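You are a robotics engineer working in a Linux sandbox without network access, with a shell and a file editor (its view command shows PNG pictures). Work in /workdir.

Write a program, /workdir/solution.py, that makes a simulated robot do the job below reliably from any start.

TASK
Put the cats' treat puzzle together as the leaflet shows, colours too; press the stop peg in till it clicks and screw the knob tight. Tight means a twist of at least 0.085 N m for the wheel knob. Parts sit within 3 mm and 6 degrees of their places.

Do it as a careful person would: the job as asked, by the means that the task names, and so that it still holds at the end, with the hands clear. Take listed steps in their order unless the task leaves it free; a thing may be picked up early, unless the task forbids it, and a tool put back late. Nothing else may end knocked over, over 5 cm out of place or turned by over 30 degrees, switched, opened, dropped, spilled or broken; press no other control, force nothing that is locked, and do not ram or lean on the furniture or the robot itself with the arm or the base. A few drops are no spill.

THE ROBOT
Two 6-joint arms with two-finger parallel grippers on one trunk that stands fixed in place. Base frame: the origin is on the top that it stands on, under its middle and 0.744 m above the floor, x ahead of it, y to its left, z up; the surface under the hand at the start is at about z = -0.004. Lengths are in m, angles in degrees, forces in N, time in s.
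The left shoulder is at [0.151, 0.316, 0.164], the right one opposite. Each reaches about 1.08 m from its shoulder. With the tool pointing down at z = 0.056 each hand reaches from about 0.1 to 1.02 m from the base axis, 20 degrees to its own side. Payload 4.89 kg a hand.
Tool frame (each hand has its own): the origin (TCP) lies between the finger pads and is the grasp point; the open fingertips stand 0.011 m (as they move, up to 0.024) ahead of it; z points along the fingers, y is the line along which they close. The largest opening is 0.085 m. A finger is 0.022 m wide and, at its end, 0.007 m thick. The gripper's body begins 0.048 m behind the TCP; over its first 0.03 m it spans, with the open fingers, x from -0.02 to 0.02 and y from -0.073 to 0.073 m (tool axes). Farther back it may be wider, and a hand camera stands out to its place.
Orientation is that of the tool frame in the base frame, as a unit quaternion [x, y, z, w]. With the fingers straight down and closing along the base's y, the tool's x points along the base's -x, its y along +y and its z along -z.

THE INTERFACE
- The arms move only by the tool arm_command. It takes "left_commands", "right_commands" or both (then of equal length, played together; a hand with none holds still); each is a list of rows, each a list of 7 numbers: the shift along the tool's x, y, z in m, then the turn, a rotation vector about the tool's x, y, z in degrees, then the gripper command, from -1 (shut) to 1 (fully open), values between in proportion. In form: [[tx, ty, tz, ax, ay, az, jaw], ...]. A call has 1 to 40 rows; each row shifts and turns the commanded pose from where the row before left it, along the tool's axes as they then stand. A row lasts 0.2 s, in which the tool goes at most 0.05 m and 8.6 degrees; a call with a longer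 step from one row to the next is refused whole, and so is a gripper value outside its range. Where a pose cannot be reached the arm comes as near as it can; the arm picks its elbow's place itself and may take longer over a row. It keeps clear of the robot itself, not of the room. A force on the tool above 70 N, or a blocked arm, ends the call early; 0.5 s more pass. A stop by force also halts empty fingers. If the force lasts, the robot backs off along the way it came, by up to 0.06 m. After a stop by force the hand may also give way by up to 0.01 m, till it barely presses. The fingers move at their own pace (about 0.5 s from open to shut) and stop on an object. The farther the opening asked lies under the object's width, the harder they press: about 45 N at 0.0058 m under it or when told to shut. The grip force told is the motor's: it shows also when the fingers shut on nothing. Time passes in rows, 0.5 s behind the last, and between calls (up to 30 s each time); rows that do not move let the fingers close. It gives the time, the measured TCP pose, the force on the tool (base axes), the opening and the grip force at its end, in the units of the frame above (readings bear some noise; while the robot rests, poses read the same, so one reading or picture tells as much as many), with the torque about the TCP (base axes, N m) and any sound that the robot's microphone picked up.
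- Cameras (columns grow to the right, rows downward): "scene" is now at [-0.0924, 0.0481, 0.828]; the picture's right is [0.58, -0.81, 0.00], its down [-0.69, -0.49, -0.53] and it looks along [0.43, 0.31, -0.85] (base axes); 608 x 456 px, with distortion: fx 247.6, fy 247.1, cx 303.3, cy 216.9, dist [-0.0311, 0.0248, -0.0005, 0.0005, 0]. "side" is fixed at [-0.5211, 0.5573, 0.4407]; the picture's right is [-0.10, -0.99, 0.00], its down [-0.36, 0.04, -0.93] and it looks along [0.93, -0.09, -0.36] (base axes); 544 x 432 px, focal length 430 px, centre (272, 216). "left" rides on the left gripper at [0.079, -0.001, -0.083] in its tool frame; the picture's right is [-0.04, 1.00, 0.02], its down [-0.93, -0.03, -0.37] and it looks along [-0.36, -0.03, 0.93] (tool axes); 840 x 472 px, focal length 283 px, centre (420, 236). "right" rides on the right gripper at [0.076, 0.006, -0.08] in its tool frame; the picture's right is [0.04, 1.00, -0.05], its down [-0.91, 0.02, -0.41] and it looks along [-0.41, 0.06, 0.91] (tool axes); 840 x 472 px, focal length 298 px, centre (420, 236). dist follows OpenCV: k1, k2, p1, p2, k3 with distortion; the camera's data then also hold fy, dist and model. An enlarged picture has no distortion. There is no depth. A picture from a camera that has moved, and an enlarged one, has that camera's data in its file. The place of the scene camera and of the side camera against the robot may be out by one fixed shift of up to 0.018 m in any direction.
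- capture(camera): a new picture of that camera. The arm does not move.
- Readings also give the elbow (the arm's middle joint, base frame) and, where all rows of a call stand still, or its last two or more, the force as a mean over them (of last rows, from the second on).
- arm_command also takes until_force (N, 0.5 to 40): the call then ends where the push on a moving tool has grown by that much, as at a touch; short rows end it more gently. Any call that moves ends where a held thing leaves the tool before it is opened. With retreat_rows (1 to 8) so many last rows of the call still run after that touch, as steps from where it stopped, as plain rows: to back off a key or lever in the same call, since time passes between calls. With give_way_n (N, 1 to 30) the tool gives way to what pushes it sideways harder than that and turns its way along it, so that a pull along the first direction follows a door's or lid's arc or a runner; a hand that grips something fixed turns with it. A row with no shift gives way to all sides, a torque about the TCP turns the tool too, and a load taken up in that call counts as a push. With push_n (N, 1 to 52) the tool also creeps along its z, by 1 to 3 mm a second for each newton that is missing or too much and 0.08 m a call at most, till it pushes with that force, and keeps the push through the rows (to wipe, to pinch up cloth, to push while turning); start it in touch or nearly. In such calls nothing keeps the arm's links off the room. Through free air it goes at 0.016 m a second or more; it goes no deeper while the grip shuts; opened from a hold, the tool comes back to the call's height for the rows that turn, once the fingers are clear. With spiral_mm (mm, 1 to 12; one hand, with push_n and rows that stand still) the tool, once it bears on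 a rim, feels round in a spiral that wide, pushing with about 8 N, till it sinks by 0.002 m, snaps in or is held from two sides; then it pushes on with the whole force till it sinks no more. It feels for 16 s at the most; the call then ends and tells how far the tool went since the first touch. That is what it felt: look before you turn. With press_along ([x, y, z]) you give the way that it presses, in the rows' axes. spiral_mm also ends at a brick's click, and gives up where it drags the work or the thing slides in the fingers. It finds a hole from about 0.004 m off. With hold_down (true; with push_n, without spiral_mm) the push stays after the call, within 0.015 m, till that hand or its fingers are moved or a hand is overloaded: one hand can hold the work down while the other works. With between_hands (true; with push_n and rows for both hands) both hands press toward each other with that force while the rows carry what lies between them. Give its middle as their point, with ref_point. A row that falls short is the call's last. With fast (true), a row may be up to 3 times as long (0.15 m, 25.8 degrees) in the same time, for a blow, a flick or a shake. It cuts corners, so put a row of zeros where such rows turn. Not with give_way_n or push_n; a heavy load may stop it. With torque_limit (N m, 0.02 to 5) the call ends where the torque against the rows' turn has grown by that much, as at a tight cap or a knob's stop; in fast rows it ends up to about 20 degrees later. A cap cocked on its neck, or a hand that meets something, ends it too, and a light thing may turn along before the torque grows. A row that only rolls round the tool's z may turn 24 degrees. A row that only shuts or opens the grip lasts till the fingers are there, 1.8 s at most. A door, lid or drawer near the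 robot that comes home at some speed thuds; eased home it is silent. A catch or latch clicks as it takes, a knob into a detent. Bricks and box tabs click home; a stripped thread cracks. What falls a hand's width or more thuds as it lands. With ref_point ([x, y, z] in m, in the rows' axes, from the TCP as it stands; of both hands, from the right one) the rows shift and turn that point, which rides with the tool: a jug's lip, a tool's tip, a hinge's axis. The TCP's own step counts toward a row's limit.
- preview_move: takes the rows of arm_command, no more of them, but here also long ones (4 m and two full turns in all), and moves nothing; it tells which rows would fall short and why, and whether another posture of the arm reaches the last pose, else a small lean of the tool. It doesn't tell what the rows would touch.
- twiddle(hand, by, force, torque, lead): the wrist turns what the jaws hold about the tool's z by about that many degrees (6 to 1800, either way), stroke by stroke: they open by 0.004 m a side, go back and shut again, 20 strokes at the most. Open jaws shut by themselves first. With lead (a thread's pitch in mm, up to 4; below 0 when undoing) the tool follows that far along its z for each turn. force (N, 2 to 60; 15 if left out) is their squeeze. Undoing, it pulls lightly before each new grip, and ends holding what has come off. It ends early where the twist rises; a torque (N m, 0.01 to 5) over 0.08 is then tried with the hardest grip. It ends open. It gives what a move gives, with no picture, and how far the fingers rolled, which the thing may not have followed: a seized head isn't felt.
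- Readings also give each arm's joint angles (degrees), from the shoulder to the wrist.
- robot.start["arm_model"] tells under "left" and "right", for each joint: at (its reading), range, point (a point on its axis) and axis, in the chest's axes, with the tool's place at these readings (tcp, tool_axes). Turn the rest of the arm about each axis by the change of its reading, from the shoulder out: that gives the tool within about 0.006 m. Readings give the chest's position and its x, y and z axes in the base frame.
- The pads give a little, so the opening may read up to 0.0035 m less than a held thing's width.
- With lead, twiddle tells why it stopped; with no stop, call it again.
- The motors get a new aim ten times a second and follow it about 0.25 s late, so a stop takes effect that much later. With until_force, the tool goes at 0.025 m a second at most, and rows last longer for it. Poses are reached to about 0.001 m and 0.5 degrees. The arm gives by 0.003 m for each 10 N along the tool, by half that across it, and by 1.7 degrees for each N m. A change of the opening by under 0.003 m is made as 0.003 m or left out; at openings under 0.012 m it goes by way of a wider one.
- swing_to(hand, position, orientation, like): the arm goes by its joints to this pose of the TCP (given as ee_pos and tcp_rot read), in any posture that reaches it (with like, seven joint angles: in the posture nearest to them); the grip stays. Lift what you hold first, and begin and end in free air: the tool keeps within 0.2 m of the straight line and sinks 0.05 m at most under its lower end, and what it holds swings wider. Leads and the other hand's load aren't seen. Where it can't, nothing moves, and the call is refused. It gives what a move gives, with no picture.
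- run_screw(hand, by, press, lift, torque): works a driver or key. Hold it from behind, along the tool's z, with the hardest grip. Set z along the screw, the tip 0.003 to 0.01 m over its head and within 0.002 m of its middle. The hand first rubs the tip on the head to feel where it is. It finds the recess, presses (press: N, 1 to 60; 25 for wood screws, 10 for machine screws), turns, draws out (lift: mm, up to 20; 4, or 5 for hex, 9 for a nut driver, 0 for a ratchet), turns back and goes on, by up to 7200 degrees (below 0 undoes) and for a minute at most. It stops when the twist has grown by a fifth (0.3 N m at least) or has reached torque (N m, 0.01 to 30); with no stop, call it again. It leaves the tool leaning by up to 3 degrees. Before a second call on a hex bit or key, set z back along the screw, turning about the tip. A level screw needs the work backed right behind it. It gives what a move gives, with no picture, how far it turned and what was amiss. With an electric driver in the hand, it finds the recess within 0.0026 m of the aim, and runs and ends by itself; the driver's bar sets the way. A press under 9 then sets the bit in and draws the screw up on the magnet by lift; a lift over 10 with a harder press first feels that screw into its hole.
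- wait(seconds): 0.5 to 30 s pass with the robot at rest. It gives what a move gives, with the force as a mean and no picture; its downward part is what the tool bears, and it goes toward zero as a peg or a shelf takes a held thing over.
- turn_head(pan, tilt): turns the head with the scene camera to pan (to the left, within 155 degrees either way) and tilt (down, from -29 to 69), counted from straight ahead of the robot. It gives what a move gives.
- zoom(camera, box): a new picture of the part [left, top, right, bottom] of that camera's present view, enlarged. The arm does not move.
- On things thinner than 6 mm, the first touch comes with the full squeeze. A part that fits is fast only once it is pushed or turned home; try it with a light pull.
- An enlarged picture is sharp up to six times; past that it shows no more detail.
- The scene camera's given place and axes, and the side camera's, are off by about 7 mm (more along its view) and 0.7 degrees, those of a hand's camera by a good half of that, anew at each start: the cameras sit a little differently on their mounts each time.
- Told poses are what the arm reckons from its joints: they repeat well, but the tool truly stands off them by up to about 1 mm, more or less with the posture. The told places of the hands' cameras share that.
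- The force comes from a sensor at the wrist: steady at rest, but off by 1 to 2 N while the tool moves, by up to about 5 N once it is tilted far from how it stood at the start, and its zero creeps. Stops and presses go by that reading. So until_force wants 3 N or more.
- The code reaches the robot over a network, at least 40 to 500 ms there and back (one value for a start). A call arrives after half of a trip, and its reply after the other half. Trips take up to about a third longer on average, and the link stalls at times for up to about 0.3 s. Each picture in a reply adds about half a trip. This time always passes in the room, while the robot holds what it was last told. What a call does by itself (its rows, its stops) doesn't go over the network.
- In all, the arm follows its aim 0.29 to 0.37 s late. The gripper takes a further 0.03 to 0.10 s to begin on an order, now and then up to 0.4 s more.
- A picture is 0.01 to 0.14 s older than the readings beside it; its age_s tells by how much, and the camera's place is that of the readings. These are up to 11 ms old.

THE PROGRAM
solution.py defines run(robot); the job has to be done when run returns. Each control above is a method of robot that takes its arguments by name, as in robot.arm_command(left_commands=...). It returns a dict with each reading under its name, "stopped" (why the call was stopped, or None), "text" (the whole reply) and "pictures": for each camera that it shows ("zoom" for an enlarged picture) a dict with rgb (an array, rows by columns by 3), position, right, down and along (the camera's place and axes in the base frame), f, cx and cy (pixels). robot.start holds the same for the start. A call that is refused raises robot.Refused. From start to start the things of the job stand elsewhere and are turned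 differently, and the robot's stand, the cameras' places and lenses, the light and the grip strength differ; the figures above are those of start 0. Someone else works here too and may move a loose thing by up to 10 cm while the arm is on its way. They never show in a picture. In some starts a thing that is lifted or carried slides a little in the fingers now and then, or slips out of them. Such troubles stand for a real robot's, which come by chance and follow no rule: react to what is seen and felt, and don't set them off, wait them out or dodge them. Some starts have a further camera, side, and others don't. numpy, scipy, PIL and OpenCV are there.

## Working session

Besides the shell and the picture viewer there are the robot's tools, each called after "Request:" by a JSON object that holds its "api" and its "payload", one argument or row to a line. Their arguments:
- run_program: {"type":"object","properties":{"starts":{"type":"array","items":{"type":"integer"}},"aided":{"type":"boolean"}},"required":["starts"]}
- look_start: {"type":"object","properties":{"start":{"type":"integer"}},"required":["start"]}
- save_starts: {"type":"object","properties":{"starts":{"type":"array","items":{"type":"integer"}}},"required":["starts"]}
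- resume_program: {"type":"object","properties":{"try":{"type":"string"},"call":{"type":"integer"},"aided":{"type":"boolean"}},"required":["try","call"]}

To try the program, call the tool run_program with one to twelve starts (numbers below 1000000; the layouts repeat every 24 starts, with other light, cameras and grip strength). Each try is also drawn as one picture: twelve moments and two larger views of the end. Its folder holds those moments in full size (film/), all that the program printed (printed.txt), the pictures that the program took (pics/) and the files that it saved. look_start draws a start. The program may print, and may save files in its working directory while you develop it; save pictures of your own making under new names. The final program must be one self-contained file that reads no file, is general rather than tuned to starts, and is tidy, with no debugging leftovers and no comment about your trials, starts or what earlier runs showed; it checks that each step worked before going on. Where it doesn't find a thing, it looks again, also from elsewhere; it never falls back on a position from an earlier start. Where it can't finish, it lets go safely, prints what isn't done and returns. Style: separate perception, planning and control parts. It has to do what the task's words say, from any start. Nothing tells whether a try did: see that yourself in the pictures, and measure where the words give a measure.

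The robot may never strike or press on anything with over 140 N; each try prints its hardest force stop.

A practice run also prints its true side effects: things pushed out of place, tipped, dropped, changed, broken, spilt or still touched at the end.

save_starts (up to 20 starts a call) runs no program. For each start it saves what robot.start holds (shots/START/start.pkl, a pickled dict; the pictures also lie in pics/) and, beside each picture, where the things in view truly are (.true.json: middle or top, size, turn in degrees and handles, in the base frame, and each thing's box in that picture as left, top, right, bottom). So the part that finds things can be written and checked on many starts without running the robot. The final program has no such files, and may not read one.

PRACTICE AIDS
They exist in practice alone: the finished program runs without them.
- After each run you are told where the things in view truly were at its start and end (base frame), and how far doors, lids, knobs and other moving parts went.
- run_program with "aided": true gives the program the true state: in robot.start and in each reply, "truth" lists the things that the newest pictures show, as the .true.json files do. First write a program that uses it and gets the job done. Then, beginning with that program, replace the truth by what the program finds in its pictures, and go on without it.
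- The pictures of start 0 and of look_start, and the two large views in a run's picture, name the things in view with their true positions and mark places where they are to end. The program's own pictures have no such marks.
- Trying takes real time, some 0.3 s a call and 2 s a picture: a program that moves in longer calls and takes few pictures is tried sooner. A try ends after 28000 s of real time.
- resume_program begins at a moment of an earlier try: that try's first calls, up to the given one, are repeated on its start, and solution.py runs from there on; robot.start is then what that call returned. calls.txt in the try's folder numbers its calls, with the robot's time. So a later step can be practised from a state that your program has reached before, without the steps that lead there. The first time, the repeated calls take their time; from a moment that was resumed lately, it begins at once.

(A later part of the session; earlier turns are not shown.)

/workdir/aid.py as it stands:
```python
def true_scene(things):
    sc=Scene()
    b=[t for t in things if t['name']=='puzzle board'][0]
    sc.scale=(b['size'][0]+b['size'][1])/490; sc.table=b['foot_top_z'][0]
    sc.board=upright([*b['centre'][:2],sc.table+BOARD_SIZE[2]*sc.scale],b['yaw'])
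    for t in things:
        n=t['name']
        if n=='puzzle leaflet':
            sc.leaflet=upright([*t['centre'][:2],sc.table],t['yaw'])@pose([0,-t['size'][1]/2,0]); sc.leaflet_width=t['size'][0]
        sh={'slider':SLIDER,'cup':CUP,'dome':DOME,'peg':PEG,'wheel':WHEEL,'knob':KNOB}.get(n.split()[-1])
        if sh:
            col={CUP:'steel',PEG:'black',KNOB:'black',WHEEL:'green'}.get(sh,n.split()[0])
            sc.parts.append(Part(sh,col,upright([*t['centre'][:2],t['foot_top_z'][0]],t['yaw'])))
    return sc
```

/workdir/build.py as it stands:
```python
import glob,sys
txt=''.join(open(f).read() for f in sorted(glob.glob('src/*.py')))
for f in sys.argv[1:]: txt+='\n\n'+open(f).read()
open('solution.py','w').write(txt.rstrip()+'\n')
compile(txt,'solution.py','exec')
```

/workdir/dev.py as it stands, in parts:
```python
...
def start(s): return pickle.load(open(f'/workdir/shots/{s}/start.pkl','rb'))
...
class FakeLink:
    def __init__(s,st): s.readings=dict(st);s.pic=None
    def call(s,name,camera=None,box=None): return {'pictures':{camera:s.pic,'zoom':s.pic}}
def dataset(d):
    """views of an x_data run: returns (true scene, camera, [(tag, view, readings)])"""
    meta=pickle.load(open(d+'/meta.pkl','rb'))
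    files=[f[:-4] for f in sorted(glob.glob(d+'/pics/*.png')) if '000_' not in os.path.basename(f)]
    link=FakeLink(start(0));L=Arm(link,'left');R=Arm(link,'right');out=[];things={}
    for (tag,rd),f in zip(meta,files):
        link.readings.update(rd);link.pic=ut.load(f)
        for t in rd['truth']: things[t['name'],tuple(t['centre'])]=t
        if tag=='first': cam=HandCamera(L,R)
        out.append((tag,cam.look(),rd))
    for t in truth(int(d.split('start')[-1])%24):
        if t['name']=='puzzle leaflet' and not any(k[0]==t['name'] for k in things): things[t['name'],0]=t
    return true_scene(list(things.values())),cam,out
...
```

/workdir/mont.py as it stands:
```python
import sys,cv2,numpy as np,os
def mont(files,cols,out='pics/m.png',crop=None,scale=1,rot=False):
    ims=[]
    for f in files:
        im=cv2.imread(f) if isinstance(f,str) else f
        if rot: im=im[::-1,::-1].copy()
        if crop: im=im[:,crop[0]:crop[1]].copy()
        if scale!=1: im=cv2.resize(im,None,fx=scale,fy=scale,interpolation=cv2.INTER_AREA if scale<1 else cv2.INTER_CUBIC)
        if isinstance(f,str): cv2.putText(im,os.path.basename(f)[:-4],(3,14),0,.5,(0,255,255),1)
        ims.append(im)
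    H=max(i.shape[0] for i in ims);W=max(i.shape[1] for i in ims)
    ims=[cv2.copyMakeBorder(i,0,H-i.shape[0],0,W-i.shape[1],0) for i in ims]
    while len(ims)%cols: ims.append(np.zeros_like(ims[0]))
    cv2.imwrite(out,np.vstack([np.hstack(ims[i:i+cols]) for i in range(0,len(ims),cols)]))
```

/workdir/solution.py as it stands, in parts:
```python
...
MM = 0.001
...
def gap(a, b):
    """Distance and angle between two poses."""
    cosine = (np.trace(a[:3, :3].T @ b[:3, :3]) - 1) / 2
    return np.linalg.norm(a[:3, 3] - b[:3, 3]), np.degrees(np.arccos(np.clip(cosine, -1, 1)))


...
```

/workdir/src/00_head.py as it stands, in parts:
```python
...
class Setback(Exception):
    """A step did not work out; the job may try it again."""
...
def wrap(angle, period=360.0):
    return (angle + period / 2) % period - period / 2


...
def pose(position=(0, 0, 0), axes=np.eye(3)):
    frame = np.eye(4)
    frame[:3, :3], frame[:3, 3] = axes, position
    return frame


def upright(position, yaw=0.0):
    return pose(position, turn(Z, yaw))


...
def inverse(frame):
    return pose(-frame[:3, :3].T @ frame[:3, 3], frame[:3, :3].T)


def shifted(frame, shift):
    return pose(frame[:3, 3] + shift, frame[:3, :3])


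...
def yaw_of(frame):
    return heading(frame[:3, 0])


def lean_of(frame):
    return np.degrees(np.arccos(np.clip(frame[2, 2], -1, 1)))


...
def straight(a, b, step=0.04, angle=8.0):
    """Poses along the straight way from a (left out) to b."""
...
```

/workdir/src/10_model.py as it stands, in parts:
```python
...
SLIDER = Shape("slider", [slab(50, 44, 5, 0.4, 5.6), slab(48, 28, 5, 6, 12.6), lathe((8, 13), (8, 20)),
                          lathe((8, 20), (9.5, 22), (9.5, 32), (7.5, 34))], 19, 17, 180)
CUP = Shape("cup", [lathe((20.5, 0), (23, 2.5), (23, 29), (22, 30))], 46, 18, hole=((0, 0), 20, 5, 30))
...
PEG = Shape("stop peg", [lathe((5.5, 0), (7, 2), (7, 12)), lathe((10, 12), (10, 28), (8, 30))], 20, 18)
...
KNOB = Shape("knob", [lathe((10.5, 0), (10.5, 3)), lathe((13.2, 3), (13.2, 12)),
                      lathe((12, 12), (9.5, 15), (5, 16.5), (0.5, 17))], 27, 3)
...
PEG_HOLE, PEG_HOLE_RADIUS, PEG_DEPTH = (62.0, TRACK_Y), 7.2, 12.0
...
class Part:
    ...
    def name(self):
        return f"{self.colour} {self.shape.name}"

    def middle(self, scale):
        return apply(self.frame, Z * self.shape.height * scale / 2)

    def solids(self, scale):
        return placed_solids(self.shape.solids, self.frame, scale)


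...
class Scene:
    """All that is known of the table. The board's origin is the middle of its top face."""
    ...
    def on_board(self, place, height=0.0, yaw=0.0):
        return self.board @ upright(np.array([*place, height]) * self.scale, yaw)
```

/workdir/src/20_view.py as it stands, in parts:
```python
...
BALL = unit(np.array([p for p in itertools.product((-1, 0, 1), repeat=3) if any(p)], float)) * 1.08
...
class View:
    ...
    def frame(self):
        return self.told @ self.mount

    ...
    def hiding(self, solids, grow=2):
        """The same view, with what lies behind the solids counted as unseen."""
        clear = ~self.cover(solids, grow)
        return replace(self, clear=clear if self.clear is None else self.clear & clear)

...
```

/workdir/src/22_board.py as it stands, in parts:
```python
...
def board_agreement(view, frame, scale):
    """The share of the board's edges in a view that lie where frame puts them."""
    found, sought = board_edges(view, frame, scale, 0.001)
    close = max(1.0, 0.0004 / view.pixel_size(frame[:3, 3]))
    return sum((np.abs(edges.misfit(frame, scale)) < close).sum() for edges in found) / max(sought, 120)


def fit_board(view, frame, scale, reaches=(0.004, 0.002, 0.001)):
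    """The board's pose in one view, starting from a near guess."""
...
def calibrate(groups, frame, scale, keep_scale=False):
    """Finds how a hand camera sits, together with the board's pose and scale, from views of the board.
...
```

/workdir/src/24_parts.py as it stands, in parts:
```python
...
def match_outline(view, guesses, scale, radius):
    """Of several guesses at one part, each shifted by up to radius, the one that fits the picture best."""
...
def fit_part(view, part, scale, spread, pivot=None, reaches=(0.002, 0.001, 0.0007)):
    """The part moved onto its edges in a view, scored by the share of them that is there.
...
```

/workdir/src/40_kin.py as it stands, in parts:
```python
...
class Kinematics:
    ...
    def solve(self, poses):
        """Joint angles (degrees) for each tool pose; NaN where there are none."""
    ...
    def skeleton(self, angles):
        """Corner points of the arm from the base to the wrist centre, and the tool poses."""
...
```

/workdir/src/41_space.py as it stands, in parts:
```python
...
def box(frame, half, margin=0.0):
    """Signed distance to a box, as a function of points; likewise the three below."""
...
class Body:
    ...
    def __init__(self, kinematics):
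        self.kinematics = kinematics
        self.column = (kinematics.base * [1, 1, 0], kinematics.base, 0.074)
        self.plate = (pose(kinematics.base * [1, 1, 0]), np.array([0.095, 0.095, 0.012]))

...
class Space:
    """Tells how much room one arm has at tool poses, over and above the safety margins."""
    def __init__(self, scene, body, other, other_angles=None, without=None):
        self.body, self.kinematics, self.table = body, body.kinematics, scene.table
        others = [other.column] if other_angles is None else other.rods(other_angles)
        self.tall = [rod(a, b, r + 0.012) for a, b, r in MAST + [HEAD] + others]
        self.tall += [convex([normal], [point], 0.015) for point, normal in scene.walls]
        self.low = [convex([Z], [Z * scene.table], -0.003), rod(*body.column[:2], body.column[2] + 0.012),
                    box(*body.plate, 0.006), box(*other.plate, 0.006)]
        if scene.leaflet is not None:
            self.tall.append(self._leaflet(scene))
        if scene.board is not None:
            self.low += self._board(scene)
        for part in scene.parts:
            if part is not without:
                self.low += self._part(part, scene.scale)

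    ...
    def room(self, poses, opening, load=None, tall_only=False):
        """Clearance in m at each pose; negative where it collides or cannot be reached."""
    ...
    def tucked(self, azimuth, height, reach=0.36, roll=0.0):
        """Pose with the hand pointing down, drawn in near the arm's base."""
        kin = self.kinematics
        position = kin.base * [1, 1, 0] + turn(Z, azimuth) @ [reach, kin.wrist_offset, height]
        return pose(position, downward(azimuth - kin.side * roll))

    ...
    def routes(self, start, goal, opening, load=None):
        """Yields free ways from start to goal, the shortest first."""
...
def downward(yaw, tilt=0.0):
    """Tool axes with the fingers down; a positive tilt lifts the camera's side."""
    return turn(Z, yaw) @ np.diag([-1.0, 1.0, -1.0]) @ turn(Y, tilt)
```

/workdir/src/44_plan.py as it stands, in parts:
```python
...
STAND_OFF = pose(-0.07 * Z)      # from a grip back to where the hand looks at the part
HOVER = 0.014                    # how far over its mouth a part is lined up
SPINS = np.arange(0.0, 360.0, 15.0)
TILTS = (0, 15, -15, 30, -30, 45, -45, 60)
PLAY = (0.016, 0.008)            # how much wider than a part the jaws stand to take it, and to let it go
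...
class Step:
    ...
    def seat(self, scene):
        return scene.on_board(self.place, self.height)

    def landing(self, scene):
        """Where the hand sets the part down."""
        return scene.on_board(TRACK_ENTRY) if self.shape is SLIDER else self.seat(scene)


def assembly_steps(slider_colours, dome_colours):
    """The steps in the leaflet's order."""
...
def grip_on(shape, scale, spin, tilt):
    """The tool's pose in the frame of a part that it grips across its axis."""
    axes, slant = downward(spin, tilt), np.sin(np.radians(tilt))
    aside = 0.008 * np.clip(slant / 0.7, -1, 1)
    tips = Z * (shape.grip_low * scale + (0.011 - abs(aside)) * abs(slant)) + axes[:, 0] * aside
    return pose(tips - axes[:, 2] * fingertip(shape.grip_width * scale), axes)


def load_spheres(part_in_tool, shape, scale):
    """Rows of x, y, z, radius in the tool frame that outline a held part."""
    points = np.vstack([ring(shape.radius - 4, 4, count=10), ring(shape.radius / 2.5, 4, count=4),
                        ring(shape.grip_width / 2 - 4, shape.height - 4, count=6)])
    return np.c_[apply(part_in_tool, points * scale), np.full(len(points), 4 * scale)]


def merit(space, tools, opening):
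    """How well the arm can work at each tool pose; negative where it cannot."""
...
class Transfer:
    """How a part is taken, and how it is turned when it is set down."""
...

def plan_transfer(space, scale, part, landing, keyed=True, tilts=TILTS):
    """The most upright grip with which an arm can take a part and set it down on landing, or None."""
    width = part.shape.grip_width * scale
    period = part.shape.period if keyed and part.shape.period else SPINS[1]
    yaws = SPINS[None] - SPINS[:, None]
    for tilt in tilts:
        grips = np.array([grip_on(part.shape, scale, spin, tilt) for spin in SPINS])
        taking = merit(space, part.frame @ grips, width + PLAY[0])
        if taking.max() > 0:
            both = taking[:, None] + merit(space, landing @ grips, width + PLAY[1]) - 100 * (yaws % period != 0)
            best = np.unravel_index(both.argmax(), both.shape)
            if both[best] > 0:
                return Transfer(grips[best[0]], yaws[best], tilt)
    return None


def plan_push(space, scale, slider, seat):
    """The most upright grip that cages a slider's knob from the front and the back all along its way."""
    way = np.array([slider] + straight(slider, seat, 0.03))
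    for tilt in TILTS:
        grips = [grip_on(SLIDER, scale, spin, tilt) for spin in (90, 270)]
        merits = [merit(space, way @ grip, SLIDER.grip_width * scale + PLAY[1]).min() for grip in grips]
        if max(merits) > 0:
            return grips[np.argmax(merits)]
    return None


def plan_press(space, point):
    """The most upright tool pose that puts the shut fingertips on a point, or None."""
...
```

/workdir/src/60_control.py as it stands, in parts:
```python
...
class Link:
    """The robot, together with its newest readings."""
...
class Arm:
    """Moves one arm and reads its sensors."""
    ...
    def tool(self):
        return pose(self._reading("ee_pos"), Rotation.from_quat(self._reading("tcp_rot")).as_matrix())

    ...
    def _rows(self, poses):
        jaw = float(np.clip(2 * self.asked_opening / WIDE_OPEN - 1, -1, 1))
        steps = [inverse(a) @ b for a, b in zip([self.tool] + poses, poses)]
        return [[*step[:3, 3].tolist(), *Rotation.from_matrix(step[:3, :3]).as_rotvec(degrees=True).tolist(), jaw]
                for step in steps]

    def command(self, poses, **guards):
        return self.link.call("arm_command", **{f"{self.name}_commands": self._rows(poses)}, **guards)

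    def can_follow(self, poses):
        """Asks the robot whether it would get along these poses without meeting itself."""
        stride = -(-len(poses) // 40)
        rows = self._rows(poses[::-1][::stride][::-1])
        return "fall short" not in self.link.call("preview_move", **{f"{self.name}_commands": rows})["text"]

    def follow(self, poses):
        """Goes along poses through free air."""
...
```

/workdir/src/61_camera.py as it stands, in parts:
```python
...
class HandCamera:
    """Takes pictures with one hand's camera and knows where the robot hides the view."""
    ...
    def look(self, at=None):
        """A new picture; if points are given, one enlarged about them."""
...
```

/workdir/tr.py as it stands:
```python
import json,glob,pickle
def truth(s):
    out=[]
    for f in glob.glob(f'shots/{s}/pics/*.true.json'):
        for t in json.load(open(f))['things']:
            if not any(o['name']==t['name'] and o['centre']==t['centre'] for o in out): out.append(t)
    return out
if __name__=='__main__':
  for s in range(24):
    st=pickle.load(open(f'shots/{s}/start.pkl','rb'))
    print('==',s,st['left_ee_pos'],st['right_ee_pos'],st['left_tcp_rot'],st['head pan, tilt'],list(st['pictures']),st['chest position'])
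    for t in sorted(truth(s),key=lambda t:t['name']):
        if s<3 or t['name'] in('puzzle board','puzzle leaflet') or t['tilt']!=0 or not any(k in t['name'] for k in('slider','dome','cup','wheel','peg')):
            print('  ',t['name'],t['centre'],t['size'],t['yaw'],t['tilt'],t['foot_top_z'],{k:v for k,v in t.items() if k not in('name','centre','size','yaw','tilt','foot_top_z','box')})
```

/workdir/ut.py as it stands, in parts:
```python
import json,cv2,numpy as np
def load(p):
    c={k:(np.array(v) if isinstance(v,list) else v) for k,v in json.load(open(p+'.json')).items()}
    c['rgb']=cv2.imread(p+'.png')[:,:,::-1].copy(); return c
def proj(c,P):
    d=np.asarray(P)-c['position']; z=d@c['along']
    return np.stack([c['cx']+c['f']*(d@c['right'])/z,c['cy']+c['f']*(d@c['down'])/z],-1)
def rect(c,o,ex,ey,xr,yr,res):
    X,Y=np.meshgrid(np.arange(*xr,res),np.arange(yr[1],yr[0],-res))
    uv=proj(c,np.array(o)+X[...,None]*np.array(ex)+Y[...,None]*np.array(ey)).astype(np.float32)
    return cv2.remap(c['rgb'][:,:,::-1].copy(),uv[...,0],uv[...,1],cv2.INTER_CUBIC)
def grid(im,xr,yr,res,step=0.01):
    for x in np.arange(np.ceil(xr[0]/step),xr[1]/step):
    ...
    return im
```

```bash
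cd /workdir && cat an_probe.py | head -40; cat x_probe.py | head -40; ls runs/006_start10 runs/007_start10 runs/008_start10
```

```text
from dev import *
import re,collections
out,ra=pickle.load(open('runs/006_start10/probe.pkl','rb'))
st=start(10);B={h:Body(Kinematics(st['arm_model'][h],np.array(st['chest position']))) for h in('left','right')}
sp=Space(Scene(table=-.05),B['left'],B['right'],ra)
res=collections.defaultdict(list);free=collections.defaultdict(list)
def near(P):
    u,w,h=B['left'].spheres(sp.kinematics.solve(P),hand_spheres(.04))
    pts=np.hstack([u[0],w[0],h[0]])[0];rad=np.r_[u[1]+.012,w[1]+.012,h[1]]
    nm=['U%d'%i for i in range(len(u[1]))]+['W%d'%i for i in range(len(w[1]))]+(['pad']*6+['f1','f2','f3','f4'])*2+['b1','b2','box','stalk','cam']
    c=[]
    for n,d in zip(['mdrum','mbr','mbr','pole','head']+['o%d'%i for i in range(8)]+['table','col','plate','oplate'],sp.tall+sp.low):
        g=d(pts)-rad
        if n=='col': g[:len(u[1])]=1
        c.append((g.min(),n,nm[g.argmin()]))
    k=len(u[1]);own=np.linalg.norm(pts[k:,None]-pts[None,:7],axis=-1)-rad[k:,None]-u[1][:7]-.008
    i,j=np.unravel_index(own.argmin(),own.shape);c.append((own.min(),'own%d'%j,nm[k+i]))
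    return min(c)
for way,t in out:
    m=re.search(r'\(row (\d+): ([^;]*);',t)
    if m:
        P=way[int(m[1])-1]
        if sp.room([P],.04)[0]<-.5: res['unreach',m[2]].append(0);continue
        g,a,b=near(P);res[a,b,m[2][-14:]].append(round(g*1000))
    elif sp.room([way[-1]],.04)[0]>-.5:
        g,a,b=near(way[-1]);free[a,b].append(round(g*1000))
for k,v in sorted(res.items()):print(k,sorted(v))
print('free')
for k,v in sorted(free.items()):print(k,sorted(v))
import pickle,time
def run(robot):
    np.set_printoptions(precision=2,suppress=True,linewidth=160)
    link=Link(robot);L=Arm(link,'left');Rr=Arm(link,'right')
    sc=true_scene(robot.start['truth'])
    def go(a,o,T): a.follow(next(Space(sc,a.body,o.body,o.angles).routes(a.tool,T,a.opening)))
    go(Rr,L,Space(sc,Rr.body,L.body).tucked(-20,0.35))
    T=pose([0.33,0.2,0.25],downward(0))
    go(L,Rr,T)
    err=lambda T:(np.r_[(L.tool[:3,3]-T[:3,3])/MM,gap(L.tool,T)[1]])
    rng=np.random.default_rng(0)
    for i in range(5):
        T=pose([0.33,0.2,0.2]+rng.uniform(-.03,.03,3),downward(rng.uniform(-20,20)))
        for k in range(4):
            L.command(straight(L.tool,T));print('corr',i,k,err(T))
        robot.wait(seconds=2);link.call('wait',seconds=.5);print('wait',err(T))
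        L.command([L.tool]);print('zero',err(T))
        T2=shifted(T,-Z*.03);r=L.command(straight(L.tool,T2,.004),until_force=4);print('down',err(T2),r['stopped'])
    go(L,Rr,pose([0.33,0.2,0.25],downward(0)))
    L.asked_opening=0.04;L.command([L.tool]);print(L.opening)
    empty=Scene(table=-.005);sp=Space(empty,L.body,Rr.body,Rr.angles)
    out=[];t0=time.time()
    while len(out)<400:
        c=[(0,0),(0,0),(0.06,.42),(0.06,.42),(0.06,-.42)][len(out)%5]
        a=rng.uniform(-2,2);r=rng.uniform(.06,.17)
        G=pose([c[0]+r*np.cos(a),c[1]+r*np.sin(a),0.03],downward(rng.uniform(0,360),rng.choice([0,15,30,45])))
        rm=sp.room([G],.04)[0]
        if not -0.02<rm<0.005: continue
        d=np.array([np.cos(a),np.sin(a),0])
        Pre=shifted(G,d*.06)
        if sp.room([Pre],.04)[0]<0.015: continue
        way=next(sp.routes(L.tool,Pre,.04),None)
        if way is None: continue
        st=-(-len(way)//20);way=way[::-1][::st][::-1]+straight(Pre,shifted(G,-d*.02),.00421)
        txt=robot.preview_move(left_commands=L._rows(way))['text']
        out.append((way,txt))
    print(time.time()-t0)
    pickle.dump((out,Rr.angles),open('probe.pkl','wb'))
runs/006_start10:
calls.txt
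film
film.png
pics
printed.txt
probe.pkl
solution.py

runs/007_start10:
calls.txt
film
film.png
log.txt
pics
printed.txt
solution.py

runs/008_start10:
calls.txt
film
film.png
log.txt
pics
printed.txt
solution.py
```

```bash
cd /workdir && python3 an_probe.py | grep -E "plate|free" | cut -c1-250; python3 - <<E
from dev import *
import re
out,ra=pickle.load(open('runs/006_start10/probe.pkl','rb'))
print([t for w,t in out if 'short' in t][0])
print([ (p.name,p.position) for p in true_scene(truth(2)).parts if 'slider' in p.name])
E
```

```text
('oplate', 'U0', ' the other arm') [-95, -95, -95, -95, -95, -95, -95, -95, -95, -95, -95, -95, -95, -95, -95, -95, -95, -95, -95, -95, -95, -95, -95, -95, -95, -95, -95, -95, -95, -95, -95, -95, -95, -95, -95, -95, -95, -95, -95, -95, -95, -95, -95,
('oplate', 'U0', "e robot's body") [-95, -95, -95, -95, -95, -95, -95, -95, -95, -95, -95, -95, -95, -95, -95, -95, -95, -95, -95, -95, -95, -95, -95, -95, -95, -95, -95, -95, -95, -95, -95, -95, -95, -95, -95, -95, -95, -95, -95, -95, -95, -95, -95,
free
('oplate', 'U0') [-95, -95, -95, -95, -95, -95, -95, -95, -95, -95, -95, -95, -95, -95, -95, -95, -95, -95, -95, -95, -95, -95, -95, -95, -95, -95, -95, -95, -95, -95, -95, -95, -95, -95, -95, -95, -95, -95, -95, -95, -95, -95, -95, -95, -95, -95, -9
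left hand would fall short: row 24, 25, 26, 27, 28, 29, 30 (row 24: the arm would meet the robot's body; short by 0.004 m and 0.0 degrees; no clear posture reaches the last pose from here)
[('blue slider', array([ 0.212,  0.456, -0.006])), ('yellow slider', array([ 0.045,  0.182, -0.006])), ('red slider', array([ 0.161,  0.351, -0.006]))]
```

```bash
cd /workdir && python3 - <<'E'
s=open('src/41_space.py').read()
s=s.replace('np.array([0.095, 0.095, 0.012])','np.array([0.095, 0.095, 0.008])').replace('box(*body.plate, 0.006), box(*other.plate, 0.006)','box(*body.plate, 0.002), box(*other.plate, 0.002)')
open('src/41_space.py','w').write(s)
s=open('src/10_model.py').read()
s=s.replace('19, 17, 180)','19, 20, 180)')
open('src/10_model.py','w').write(s)
s=open('src/44_plan.py').read()
a=s.index('def plan_transfer');b=s.index('def plan_push')
s=s[:a]+'''def transfers(space, scale, part, landing, keyed=True, tilts=TILTS):
    """Yields the grips with which an arm can take a part and set it down on landing, the most upright first."""
    width = part.shape.grip_width * scale
    period = part.shape.period if keyed and part.shape.period else SPINS[1]
    yaws = SPINS[None] - SPINS[:, None]
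    for tilt in tilts:
        grips = np.array([grip_on(part.shape, scale, spin, tilt) for spin in SPINS])
        taking = merit(space, part.frame @ grips, width + PLAY[0])
        if taking.max() > 0:
            both = taking[:, None] + merit(space, landing @ grips, width + PLAY[1]) - 100 * (yaws % period != 0)
            for k in np.argsort(-both.max(1))[:3]:
                if both[k].max() > 0:
                    yield Transfer(grips[k], yaws[k, both[k].argmax()], tilt)


'''+s[b:]
open('src/44_plan.py','w').write(s)

s=open('src/60_control.py').read()
s=s.rstrip()+'''

    def settle(self, goal):
        """Goes straight and slowly to a pose close by, and corrects what is left over."""
        for _ in range(3):
            if self.command(straight(self.tool, goal, 0.005, 2.0), until_force=8)["stopped"]:
                raise Setback(f"the {self.name} hand was stopped: {self.link.readings['stopped']}")
            distance, angle = gap(self.tool, goal)
            if distance < 0.0008 and angle < 0.6:
                return
        if distance > 0.002 or angle > 1.5:
            raise Setback(f"the {self.name} hand does not get to its place")

    def feel(self, goal, force, step=0.001):
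        """Creeps toward a pose until it meets a force; tells whether it met one."""
        step = max(step, gap(self.tool, goal)[0] / 39)
        return bool(self.command(straight(self.tool, goal, step, 2.0), until_force=force)["stopped"])

    def set_jaws(self, opening):
        self.asked_opening = opening
        self.command([self.tool] * 2)


'''
open('src/60_control.py','w').write(s)
E
cat > src/63_rig.py <<'E'
class Rig:
    """Both arms and their cameras in the scene; takes the hands from place to place."""

    def __init__(self, robot):
        self.link, self.scene = Link(robot), Scene()
        self.left, self.right = Arm(self.link, "left"), Arm(self.link, "right")
        self.cameras = {arm: HandCamera(arm, self.other(arm)) for arm in (self.left, self.right)}

    def other(self, arm):
        return self.right if arm is self.left else self.left

    def parking(self, arm):
        space = Space(self.scene, arm.body, self.other(arm).body)
        return space.tucked(45, 0.55) if arm is self.right else space.tucked(5, 0.46)

    def space(self, arm, without=None):
        """The room that an arm has to work in once the other one is parked."""
        other = self.other(arm)
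        return Space(self.scene, arm.body, other.body, other.body.kinematics.solve(self.parking(other)), without)

    def way_to(self, arm, goal, then=(), held=None):
        """A free way to goal from which the arm can also go on through further poses, or None."""
        other, scale = self.other(arm), self.scene.scale
        load = held and load_spheres(inverse(arm.tool) @ held.frame, held.shape, scale)
        space = Space(self.scene, arm.body, other.body, other.angles, held)
        ways = space.routes(arm.tool, goal, max(arm.opening, arm.asked_opening), load)
        return next((way for way in itertools.islice(ways, 2 if then else 6) if arm.can_follow(way, then)), None)

    def travel(self, arm, goal, held=None):
        way = self.way_to(arm, goal, held=held)
        if way is None:
            raise Setback(f"the {arm.name} arm finds no free way")
        arm.follow(way)

    def park(self, arm):
        if gap(arm.tool, self.parking(arm))[0] > 0.01:
            self.travel(arm, self.parking(arm))


E
python3 - <<'E'
s=open('src/60_control.py').read()
s=s.replace('''    def can_follow(self, poses):
        """Asks the robot whether it would get along these poses without meeting itself."""
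        stride = -(-len(poses) // 40)
        rows = self._rows(poses[::-1][::stride][::-1])
''','''    def can_follow(self, poses, then=()):
        """Asks the robot whether it would get along these poses without meeting itself."""
        stride = -(-len(poses) // (40 - len(then)))
        rows = self._rows(poses[::-1][::stride][::-1] + list(then))
''')
open('src/60_control.py','w').write(s)
E
cat > x_mech.py <<'E'
import pickle
def run(robot):
    np.set_printoptions(precision=2,suppress=True,linewidth=160)
    rig=Rig(robot);link=rig.link;L,Rr=rig.left,rig.right;cam=rig.cameras[L]
    meta=[]
    def note(tag,**kw): meta.append((tag,{**{k:v for k,v in link.readings.items() if k not in('pictures','text')},**kw}))
    note('first');note('skip')
    def shot(tag,at=None,**kw): v=cam.look(at);note(tag,**kw);return v
    things={}
    def upd():
        for t in link.readings['truth']: things[t['name'],tuple(t['centre'])]=t
        rig.scene=true_scene(list(things.values()))
    link.readings['truth']=robot.start['truth'];upd()
    def tru(p):
        c=[t for t in link.readings['truth'] if t['name'].endswith(p.shape.name.split()[-1])]
        if not c: return None
        t=min(c,key=lambda t:np.linalg.norm(t['centre']-p.middle(sc.scale)))
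        return 'err %s yaw %.1f tilt %s/%.1f sc %.2f'%((p.middle(sc.scale)-t['centre'])/MM,wrap(yaw_of(p.frame)-t['yaw'],p.shape.period or 360),t['tilt'],lean_of(p.frame),p.score)
    def say(tag): print('   ',tag,'stop:',link.readings['stopped'],'F',L.force,'T',L.torque,'open %.1f'%(L.opening/MM),'grip',link.readings['left_grip_force'],[l for l in link.readings['text'].split('\n') if 'sound' in l.lower() or 'heard' in l.lower()])
    try:
        rig.travel(Rr,shifted(Rr.tool,Z*(0.42-Rr.tool[2,3])));rig.park(Rr)
        rig.travel(L,shifted(L.tool,Z*(0.42-L.tool[2,3])))
        over=[];roll=[];cal=[]
        for r in(-110,0,110):
            rig.travel(L,rig.space(L).tucked(5,0.46,0.36,r));over.append(shot('over'));upd()
        sp=rig.space(L);kin=sp.kinematics;sc=rig.scene
        for h,off in itertools.product((0.15,0.2,0.25),((0,0),(0,30),(30,40),(0,60),(60,60),(0,90),(60,100))):
            q=kin.solve(pose(sc.on_board(off)[:3,3]+Z*h,downward(0)))
            if np.isnan(q).any(): continue
            Q=np.repeat(q,4,0);Q[:,5]=(135,45,-45,-135);P=kin.skeleton(Q)[1]
            if sp.room(P,.085).min()>.012:
                for T in P: rig.travel(L,T);roll.append(shot('roll'))
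                break
        for y,tilt,d in((0,35,.13),(180,35,.13),(90,0,.09)):
            A=downward(yaw_of(sc.board)+y,tilt);T=pose(sc.on_board((0,20))[:3,3]-A[:,2]*d,A)
            if sp.room([T],.085)[0]>.012: rig.travel(L,T);cal.append([shot('cal')])
        sc.board,sc.scale,ag=calibrate([roll,over]+cal,sc.board,sc.scale);cam.calibrated=True;s=sc.scale
        sc.table=sc.board[2,3]-26*s
        pickle.dump((cam.mount,sc.board,s),open('cal.pkl','wb'))
        for st in assembly_steps(('red','blue','yellow'),('red','blue','yellow')):
            p=[p for p in sc.parts if p.name==st.name and not p.fitted][0];w=p.shape.grip_width*s
            p.frame[2,3]=sc.table
            print(st.name,'t',link.readings['time_s'])
            L.asked_opening=w+PLAY[0]
            for T in transfers(rig.space(L,p),s,p,st.landing(sc)):
                g=p.frame@T.grip;way=rig.way_to(L,g@STAND_OFF,[g])
                if way: break
                print('  veto',T.tilt,link.readings['text'][:200])
            L.follow(way)
            zoom=lambda p:p.middle(s)+BALL*(p.shape.radius*s+.02)
            v=shot('part '+p.name,zoom(p))
            f=fit_part(v,match_outline(v,[p],s,.012),s,ON_A_FLAT);print('  tilt',T.tilt,'look',tru(f));p.frame=f.frame
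            g=p.frame@T.grip
            L.follow(straight(L.tool,g@pose(-.03*Z),.02));L.settle(g)
            L.set_jaws(w-.007);say('shut w=%.1f'%(w/MM))
            held=inverse(L.tool)@p.frame;held[1,3]=0
            L.follow([shifted(L.tool,Z*.008)]);p.frame=L.tool@held
            land=lambda:st.landing(sc)@upright((0,0,0),T.yaw)
            depth=(st.mouth-st.height)*s
            rig.travel(L,shifted(land()@inverse(held),Z*(HOVER+depth)),p);p.frame=L.tool@held
            v=shot('held '+p.name,zoom(p),frame=p.frame)
            f=fit_part(v,p,s,np.array([3,.5,3,.5,6,3 if p.shape.period else .05]),L.tool@pose(Z*.018),(.004,.002,.001,.0007))
            print('  held exp',tru(p),'| fit',tru(f),'d',(inverse(L.tool)@f.frame-held)[:3,3]/MM)
            held=inverse(L.tool)@f.frame;p.frame=f.frame
            v=shot('hover '+p.name).hiding([so for q in sc.parts for so in q.solids(s)])
            b=fit_board(v,sc.board,s);print('  board',(b-sc.board)[:3,3]/MM,'%.2f'%(yaw_of(b)-yaw_of(sc.board)),'%.2f'%board_agreement(v,b,s));sc.board=b
            goal=land()@inverse(held)
            L.settle(shifted(goal,Z*(depth+.003)));say('over')
            for k in range(3):
                hit=L.feel(shifted(goal,-Z*.0008+Z*(.0075 if p.shape is PEG else 0)),4);say('down %s'%((L.tool-goal)[:3,3]/MM))
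                if not hit or L.tool[2,3]-goal[2,3]<.0012 or p.shape is KNOB: break
            if p.shape is KNOB and T.tilt==0:
                for k in range(4):
                    r=link.call('twiddle',hand='left',by=1800,force=15,torque=0.11,lead=1.0);print(r['text'],(L.tool-goal)[:3,3]/MM,list(r))
                    if r['stopped']: break
            L.set_jaws(w+PLAY[1]);p.frame=land()
            L.follow(straight(L.tool,L.tool@STAND_OFF,.02))
            def check(tag):
                v=shot(tag+' '+p.name,zoom(p),frame=p.frame)
                f=fit_part(v,match_outline(v,[p],s,.005),s,ON_A_FLAT);print('  ',tag,tru(f),'off',(inverse(p.frame)@f.frame)[:3,3]/MM);return f
            if p.shape is SLIDER:
                p.frame=st.landing(sc);f=check('entry')
                G=plan_push(rig.space(L,p),s,p.frame,st.seat(sc))
                rig.travel(L,p.frame@G@STAND_OFF);L.follow(straight(L.tool,p.frame@G@pose(-.03*Z),.02));L.settle(p.frame@G)
                L.set_jaws(w+.004);lead=pose(-X*(L.opening-w)/2)
                for q in straight(p.frame,st.seat(sc),.05):
                    L.feel(q@lead@G,4,.003);say('push %s'%((inverse(q@lead)@L.tool-G)[:3,3]/MM))
                p.frame=st.seat(sc);L.set_jaws(w+PLAY[1]);L.follow(straight(L.tool,L.tool@STAND_OFF,.02))
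            if p.shape is PEG:
                check('loose')
                P=plan_press(rig.space(L,p),sc.on_board(PEG_HOLE,18)[:3,3]);L.asked_opening=0
                rig.travel(L,shifted(P,Z*.035));L.set_jaws(0);L.settle(shifted(P,Z*.014))
                for F in(5,10,10,10,10,10):
                    L.feel(shifted(P,-Z*.02),F);say('press %s'%((L.tool-P)[:3,3]/MM));print(link.readings['text'][-200:] if 'lick' in link.readings['text'] else '')
                L.follow(straight(L.tool,P@STAND_OFF,.02))
            p.frame=check('set').frame;p.fitted=True
        rig.park(L);shot('end')
    except Setback as e: print(e,link.readings['text'])
    pickle.dump(meta,open('meta.pkl','wb'))
E
sed -i "s/        link.readings.update(rd);link.pic/        if tag=='skip': continue\n&/" dev.py
python3 build.py aid.py x_mech.py
```

```text
(no output)
```

Request:
{"api": "run_program", "payload": {
  "starts": [1,2],
  "aided": true
}}

```text
start 1: the program ran to its end; ended at 565 s after 307 calls; force stops 0; side effects: none; picture: runs/011_start1/film.png
truly, at the start (base frame, m): puzzle board middle [0.458, 0.379, 0.023], turned -132.0 degrees; yellow slider middle [0.589, 0.58, 0.013], turned 30.0 degrees; treat cup middle [0.682, 0.596, 0.011], turned -87.0 degrees; yellow dome middle [0.696, 0.691, 0.013], turned -131.0 degrees; blue slider middle [0.482, 0.618, 0.013], turned -58.0 degrees; treat cup middle [0.111, 0.202, 0.011], turned -177.0 degrees; blue dome middle [0.213, 0.225, 0.013], turned -150.0 degrees; red slider middle [0.094, 0.287, 0.013], turned -169.0 degrees; treat cup middle [0.542, 0.714, 0.011], turned -94.0 degrees; red dome middle [0.722, 0.502, 0.013], turned -108.0 degrees; treat wheel middle [0.295, 0.158, 0.004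], turned -149.0 degrees; stop peg middle [0.184, 0.136, 0.011], turned -119.0 degrees; wheel knob middle [0.114, 0.062, 0.004], turned -132.0 degrees; puzzle leaflet middle [0.702, 0.188, 0.127], turned -126.0 degrees
truly, at the end (base frame, m): puzzle board middle [0.456, 0.379, 0.023], turned -132.0 degrees; yellow slider middle [0.413, 0.408, 0.04], turned 47.0 degrees; treat cup middle [0.573, 0.436, 0.025], turned -104.0 degrees; yellow dome middle [0.474, 0.328, 0.052], turned -163.0 degrees; blue slider middle [0.448, 0.449, 0.04], turned -133.0 degrees; treat cup middle [0.523, 0.382, 0.025], turned -72.0 degrees; blue dome middle [0.524, 0.382, 0.052], turned -133.0 degrees; red slider middle [0.179, 0.278, 0.013], turned -174.0 degrees; treat cup middle [0.474, 0.328, 0.025], turned -133.0 degrees; red dome middle [0.574, 0.437, 0.052], turned -58.0 degrees; treat wheel middle [0.419, 0.268, 0.032], turned -134.0 degrees; stop peg middle [0.375, 0.368, 0.036], turned -36.0 degrees; wheel knob middle [0.419, 0.268, 0.051], turned 97.0 degrees
t angles: [2.7, -1.5, 0.0, 136.2, 134.6, 89.8, -153.1]
left_elbow: [0.0489, 0.414, 0.589]
right_ee_pos: [0.2198, -0.0712, 0.5504]
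right_tcp_rot: [-0.382, 0.924, 0.0, 0.001]
right_force: [0.0, 0.6, -0.5]
right_mean force: [0.08, 0.35, -0.53]
right_ft_torque: [-0.06, -0.01, -0.01]
right_opening: 0.0853
right_grip_force: 0.0
right_joint angles: [45.0, -9.8, 0.0, 67.6, 57.9, 90.0, 0.1]
right_elbow: [0.0041, -0.4659, 0.5831]
chest position: [-0.0002, -0.0, 0.1639]
chest axes: [[1.0, 0.0, 0.0], [0.0, 1.0, 0.0], [0.0, 0.0, 1.0]]
head pan, tilt: [31.7, 58.5]
fingers rolled: 900.0
strokes: 6 [-1.93  1.06  1.69] ['stopped', 'text', 'time_s', 'left_ee_pos', 'left_tcp_rot', 'left_force', 'left_mean force', 'left_ft_torque', 'left_opening', 'left_grip_force', 'left_joint angles', 'left_elbow', 'right_ee_pos', 'right_tcp_rot', 'right_force', 'right_mean force', 'right_ft_torque', 'right_opening', 'right_grip_force', 'right_joint angles', 'right_elbow', 'chest position', 'chest axes', 'head pan, tilt', 'fingers rolled', 'strokes', 'truth', 'pictures']
time_s: 558.2
left_ee_pos: [0.419, 0.2688, 0.0701]
left_tcp_rot: [0.584, 0.812, -0.002, -0.003]
left_force: [-0.7, -0.1, 0.1]
left_mean force: [-0.66, -0.01, 0.3]
left_ft_torque: [0.01, -0.05, 0.0]
left_opening: 0.0428
left_grip_force: 0.0
left_joint angles: [2.7, -1.5, 0.0, 136.2, 134.4, 90.0, -68.7]
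left_elbow: [0.0489, 0.414, 0.589]
right_ee_pos: [0.2198, -0.0712, 0.5503]
right_tcp_rot: [-0.382, 0.924, 0.0, 0.001]
right_force: [-0.1, 0.3, -0.4]
right_mean force: [0.07, 0.38, -0.51]
right_ft_torque: [-0.03, -0.03, -0.01]
right_opening: 0.0853
right_grip_force: 0.1
right_joint angles: [45.0, -9.8, 0.0, 67.6, 57.9, 90.0, 0.1]
right_elbow: [0.0041, -0.4659, 0.5831]
chest position: [-0.0002, -0.0, 0.1639]
chest axes: [[1.0, 0.0, 0.0], [0.0, 1.0, 0.0], [0.0, 0.0, 1.0]]
head pan, tilt: [31.7, 58.5]
fingers rolled: 84.0
strokes: 3
stopped: the twist at the wrist rose to the torque asked for [-3.03  1.56  1.39] ['stopped', 'text', 'time_s', 'left_ee_pos', 'left_tcp_rot', 'left_force', 'left_mean force', 'left_ft_torque', 'left_opening', 'left_grip_force', 'left_joint angles', 'left_elbow', 'right_ee_pos', 'right_tcp_rot', 'right_force', 'right_mean force', 'right_ft_torque', 'right_opening', 'right_grip_force', 'right_joint angles', 'right_elbow', 'chest position', 'chest axes', 'head pan, tilt', 'fingers rolled', 'strokes', 'truth', 'pictures']
   set err [ 0.2   0.29 -0.06] yaw -122.8 tilt 0/0.0 sc 0.98 off [-3.3  -0.3   0.17]

start 2: the program ran to its end; ended at 91 s after 62 calls; force stops 0; side effects: the hand isn't clear of tp slider red; picture: runs/011_start2/film.png
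truly, at the start (base frame, m): puzzle board middle [0.42, 0.414, 0.022], turned -129.0 degrees; blue slider middle [0.212, 0.456, 0.011], turned -179.0 degrees; treat cup middle [0.644, 0.579, 0.009], turned -177.0 degrees; blue dome middle [0.626, 0.515, 0.012], turned -111.0 degrees; yellow slider middle [0.045, 0.182, 0.011], turned 172.0 degrees; treat cup middle [0.457, 0.713, 0.009], turned -108.0 degrees; yellow dome middle [0.383, 0.645, 0.012], turned -118.0 degrees; red slider middle [0.161, 0.351, 0.011], turned -158.0 degrees; treat cup middle [0.536, 0.634, 0.009], turned -132.0 degrees; red dome middle [0.722, 0.641, 0.012], turned -113.0 degrees; treat wheel middle [0.287, 0.166, 0.003], turned -81.0 degrees; stop peg middle [0.204, 0.067, 0.009], turned -147.0 degrees; wheel knob middle [0.02, 0.109, 0.003], turned -159.0 degrees; puzzle leaflet middle [0.72, 0.299, 0.118], turned -123.0 degrees
truly, at the end (base frame, m): puzzle board middle [0.427, 0.418, 0.022], turned -130.0 degrees; blue slider middle [0.212, 0.456, 0.011], turned -179.0 degrees; treat cup middle [0.644, 0.579, 0.009], turned -177.0 degrees; blue dome middle [0.626, 0.515, 0.012], turned -111.0 degrees; yellow slider middle [0.045, 0.182, 0.011], turned 172.0 degrees; treat cup middle [0.457, 0.713, 0.009], turned -108.0 degrees; yellow dome middle [0.383, 0.645, 0.012], turned -118.0 degrees; red slider middle [0.317, 0.384, 0.037], turned -114.0 degrees; treat cup middle [0.536, 0.634, 0.009], turned -132.0 degrees; red dome middle [0.722, 0.641, 0.012], turned -113.0 degrees; treat wheel middle [0.287, 0.166, 0.003], turned -81.0 degrees; stop peg middle [0.204, 0.067, 0.009], turned -147.0 degrees; wheel knob middle [0.02, 0.109, 0.003], turned -159.0 degrees; puzzle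 leaflet middle [0.72, 0.299, 0.118], turned -123.0 degrees
red slider t 51.5
  veto -30 left hand would fall short: row 26 (row 26: the arm would meet the robot's body; short by 0.016 m and 0.0 degrees; no clear posture reaches the last pose from here; it does with the tool turned by [-1
  tilt -30 look err [ 0.16 -0.13  0.52] yaw 0.5 tilt 0/0.0 sc 0.98
    shut w=20.0 stop: None F [ 0.1 -1.6  1.8] T [ 0.1  -0.04 -0.06] open 19.5 grip 30.9 []
  held exp err [12.87 -4.62 -6.57] yaw -5.2 tilt 70/0.1 sc 1.00 | fit err [14.41 -4.81 -8.03] yaw -2.8 tilt 70/1.6 sc 0.09 d [ 1.9  -0.89  0.59]
  board [6.97 3.6  0.04] -1.11 0.67
    over stop: None F [ 0.2 -2.2  4. ] T [ 0.15 -0.01 -0.08] open 19.1 grip 30.6 []
    down [-0.    0.68 -0.37] stop: None F [-0.1 -3.1  5.6] T [ 0.21 -0.08 -0.11] open 19.1 grip 29.9 []
   entry err [17.31  8.31  1.86] yaw -10.1 tilt 116/0.0 sc 0.14 off [-4.38 -0.91 -0.03]
the left hand was stopped: stopped in row 4 (left hand): the force on the tool changed by as much as was asked; the commanded pose now lies on the row's line, as far along as the tool got time_s: 91.0
left_ee_pos: [0.3327, 0.3874, 0.0876]
left_tcp_rot: [0.342, 0.94, -0.001, 0.0]
left_force: [-0.5, 0.3, 0.8]
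left_ft_torque: [-0.04, -0.07, 0.01]
left_opening: 0.0281
left_grip_force: 0.1
left_joint angles: [-22.4, -26.2, 0.0, 149.5, 123.2, 90.0, -62.4]
left_elbow: [-0.111, 0.3418, 0.5448]
right_ee_pos: [0.2192, -0.0701, 0.5505]
right_tcp_rot: [-0.38, 0.925, 0.001, -0.001]
right_force: [0.7, 0.0, 0.1]
right_ft_torque: [0.0, 0.1, 0.0]
right_opening: 0.0851
right_grip_force: 0.1
right_joint angles: [45.0, -9.5, 0.0, 67.2, 57.5, 89.8, 0.3]
right_elbow: [0.0053, -0.465, 0.5831]
left joints allow a turn about the tool's z of: [110.0, -230.0]
chest position: [-0.0, -0.0001, 0.164]
chest axes: [[1.0, 0.0, 0.0], [0.0, 1.0, 0.0], [0.0, 0.0, 1.0]]
head pan, tilt: [47.7, 62.0]
stopped in row 4 (left hand): the force on the tool changed by as much as was asked; the commanded pose now lies on the row's line, as far along as the tool got
```

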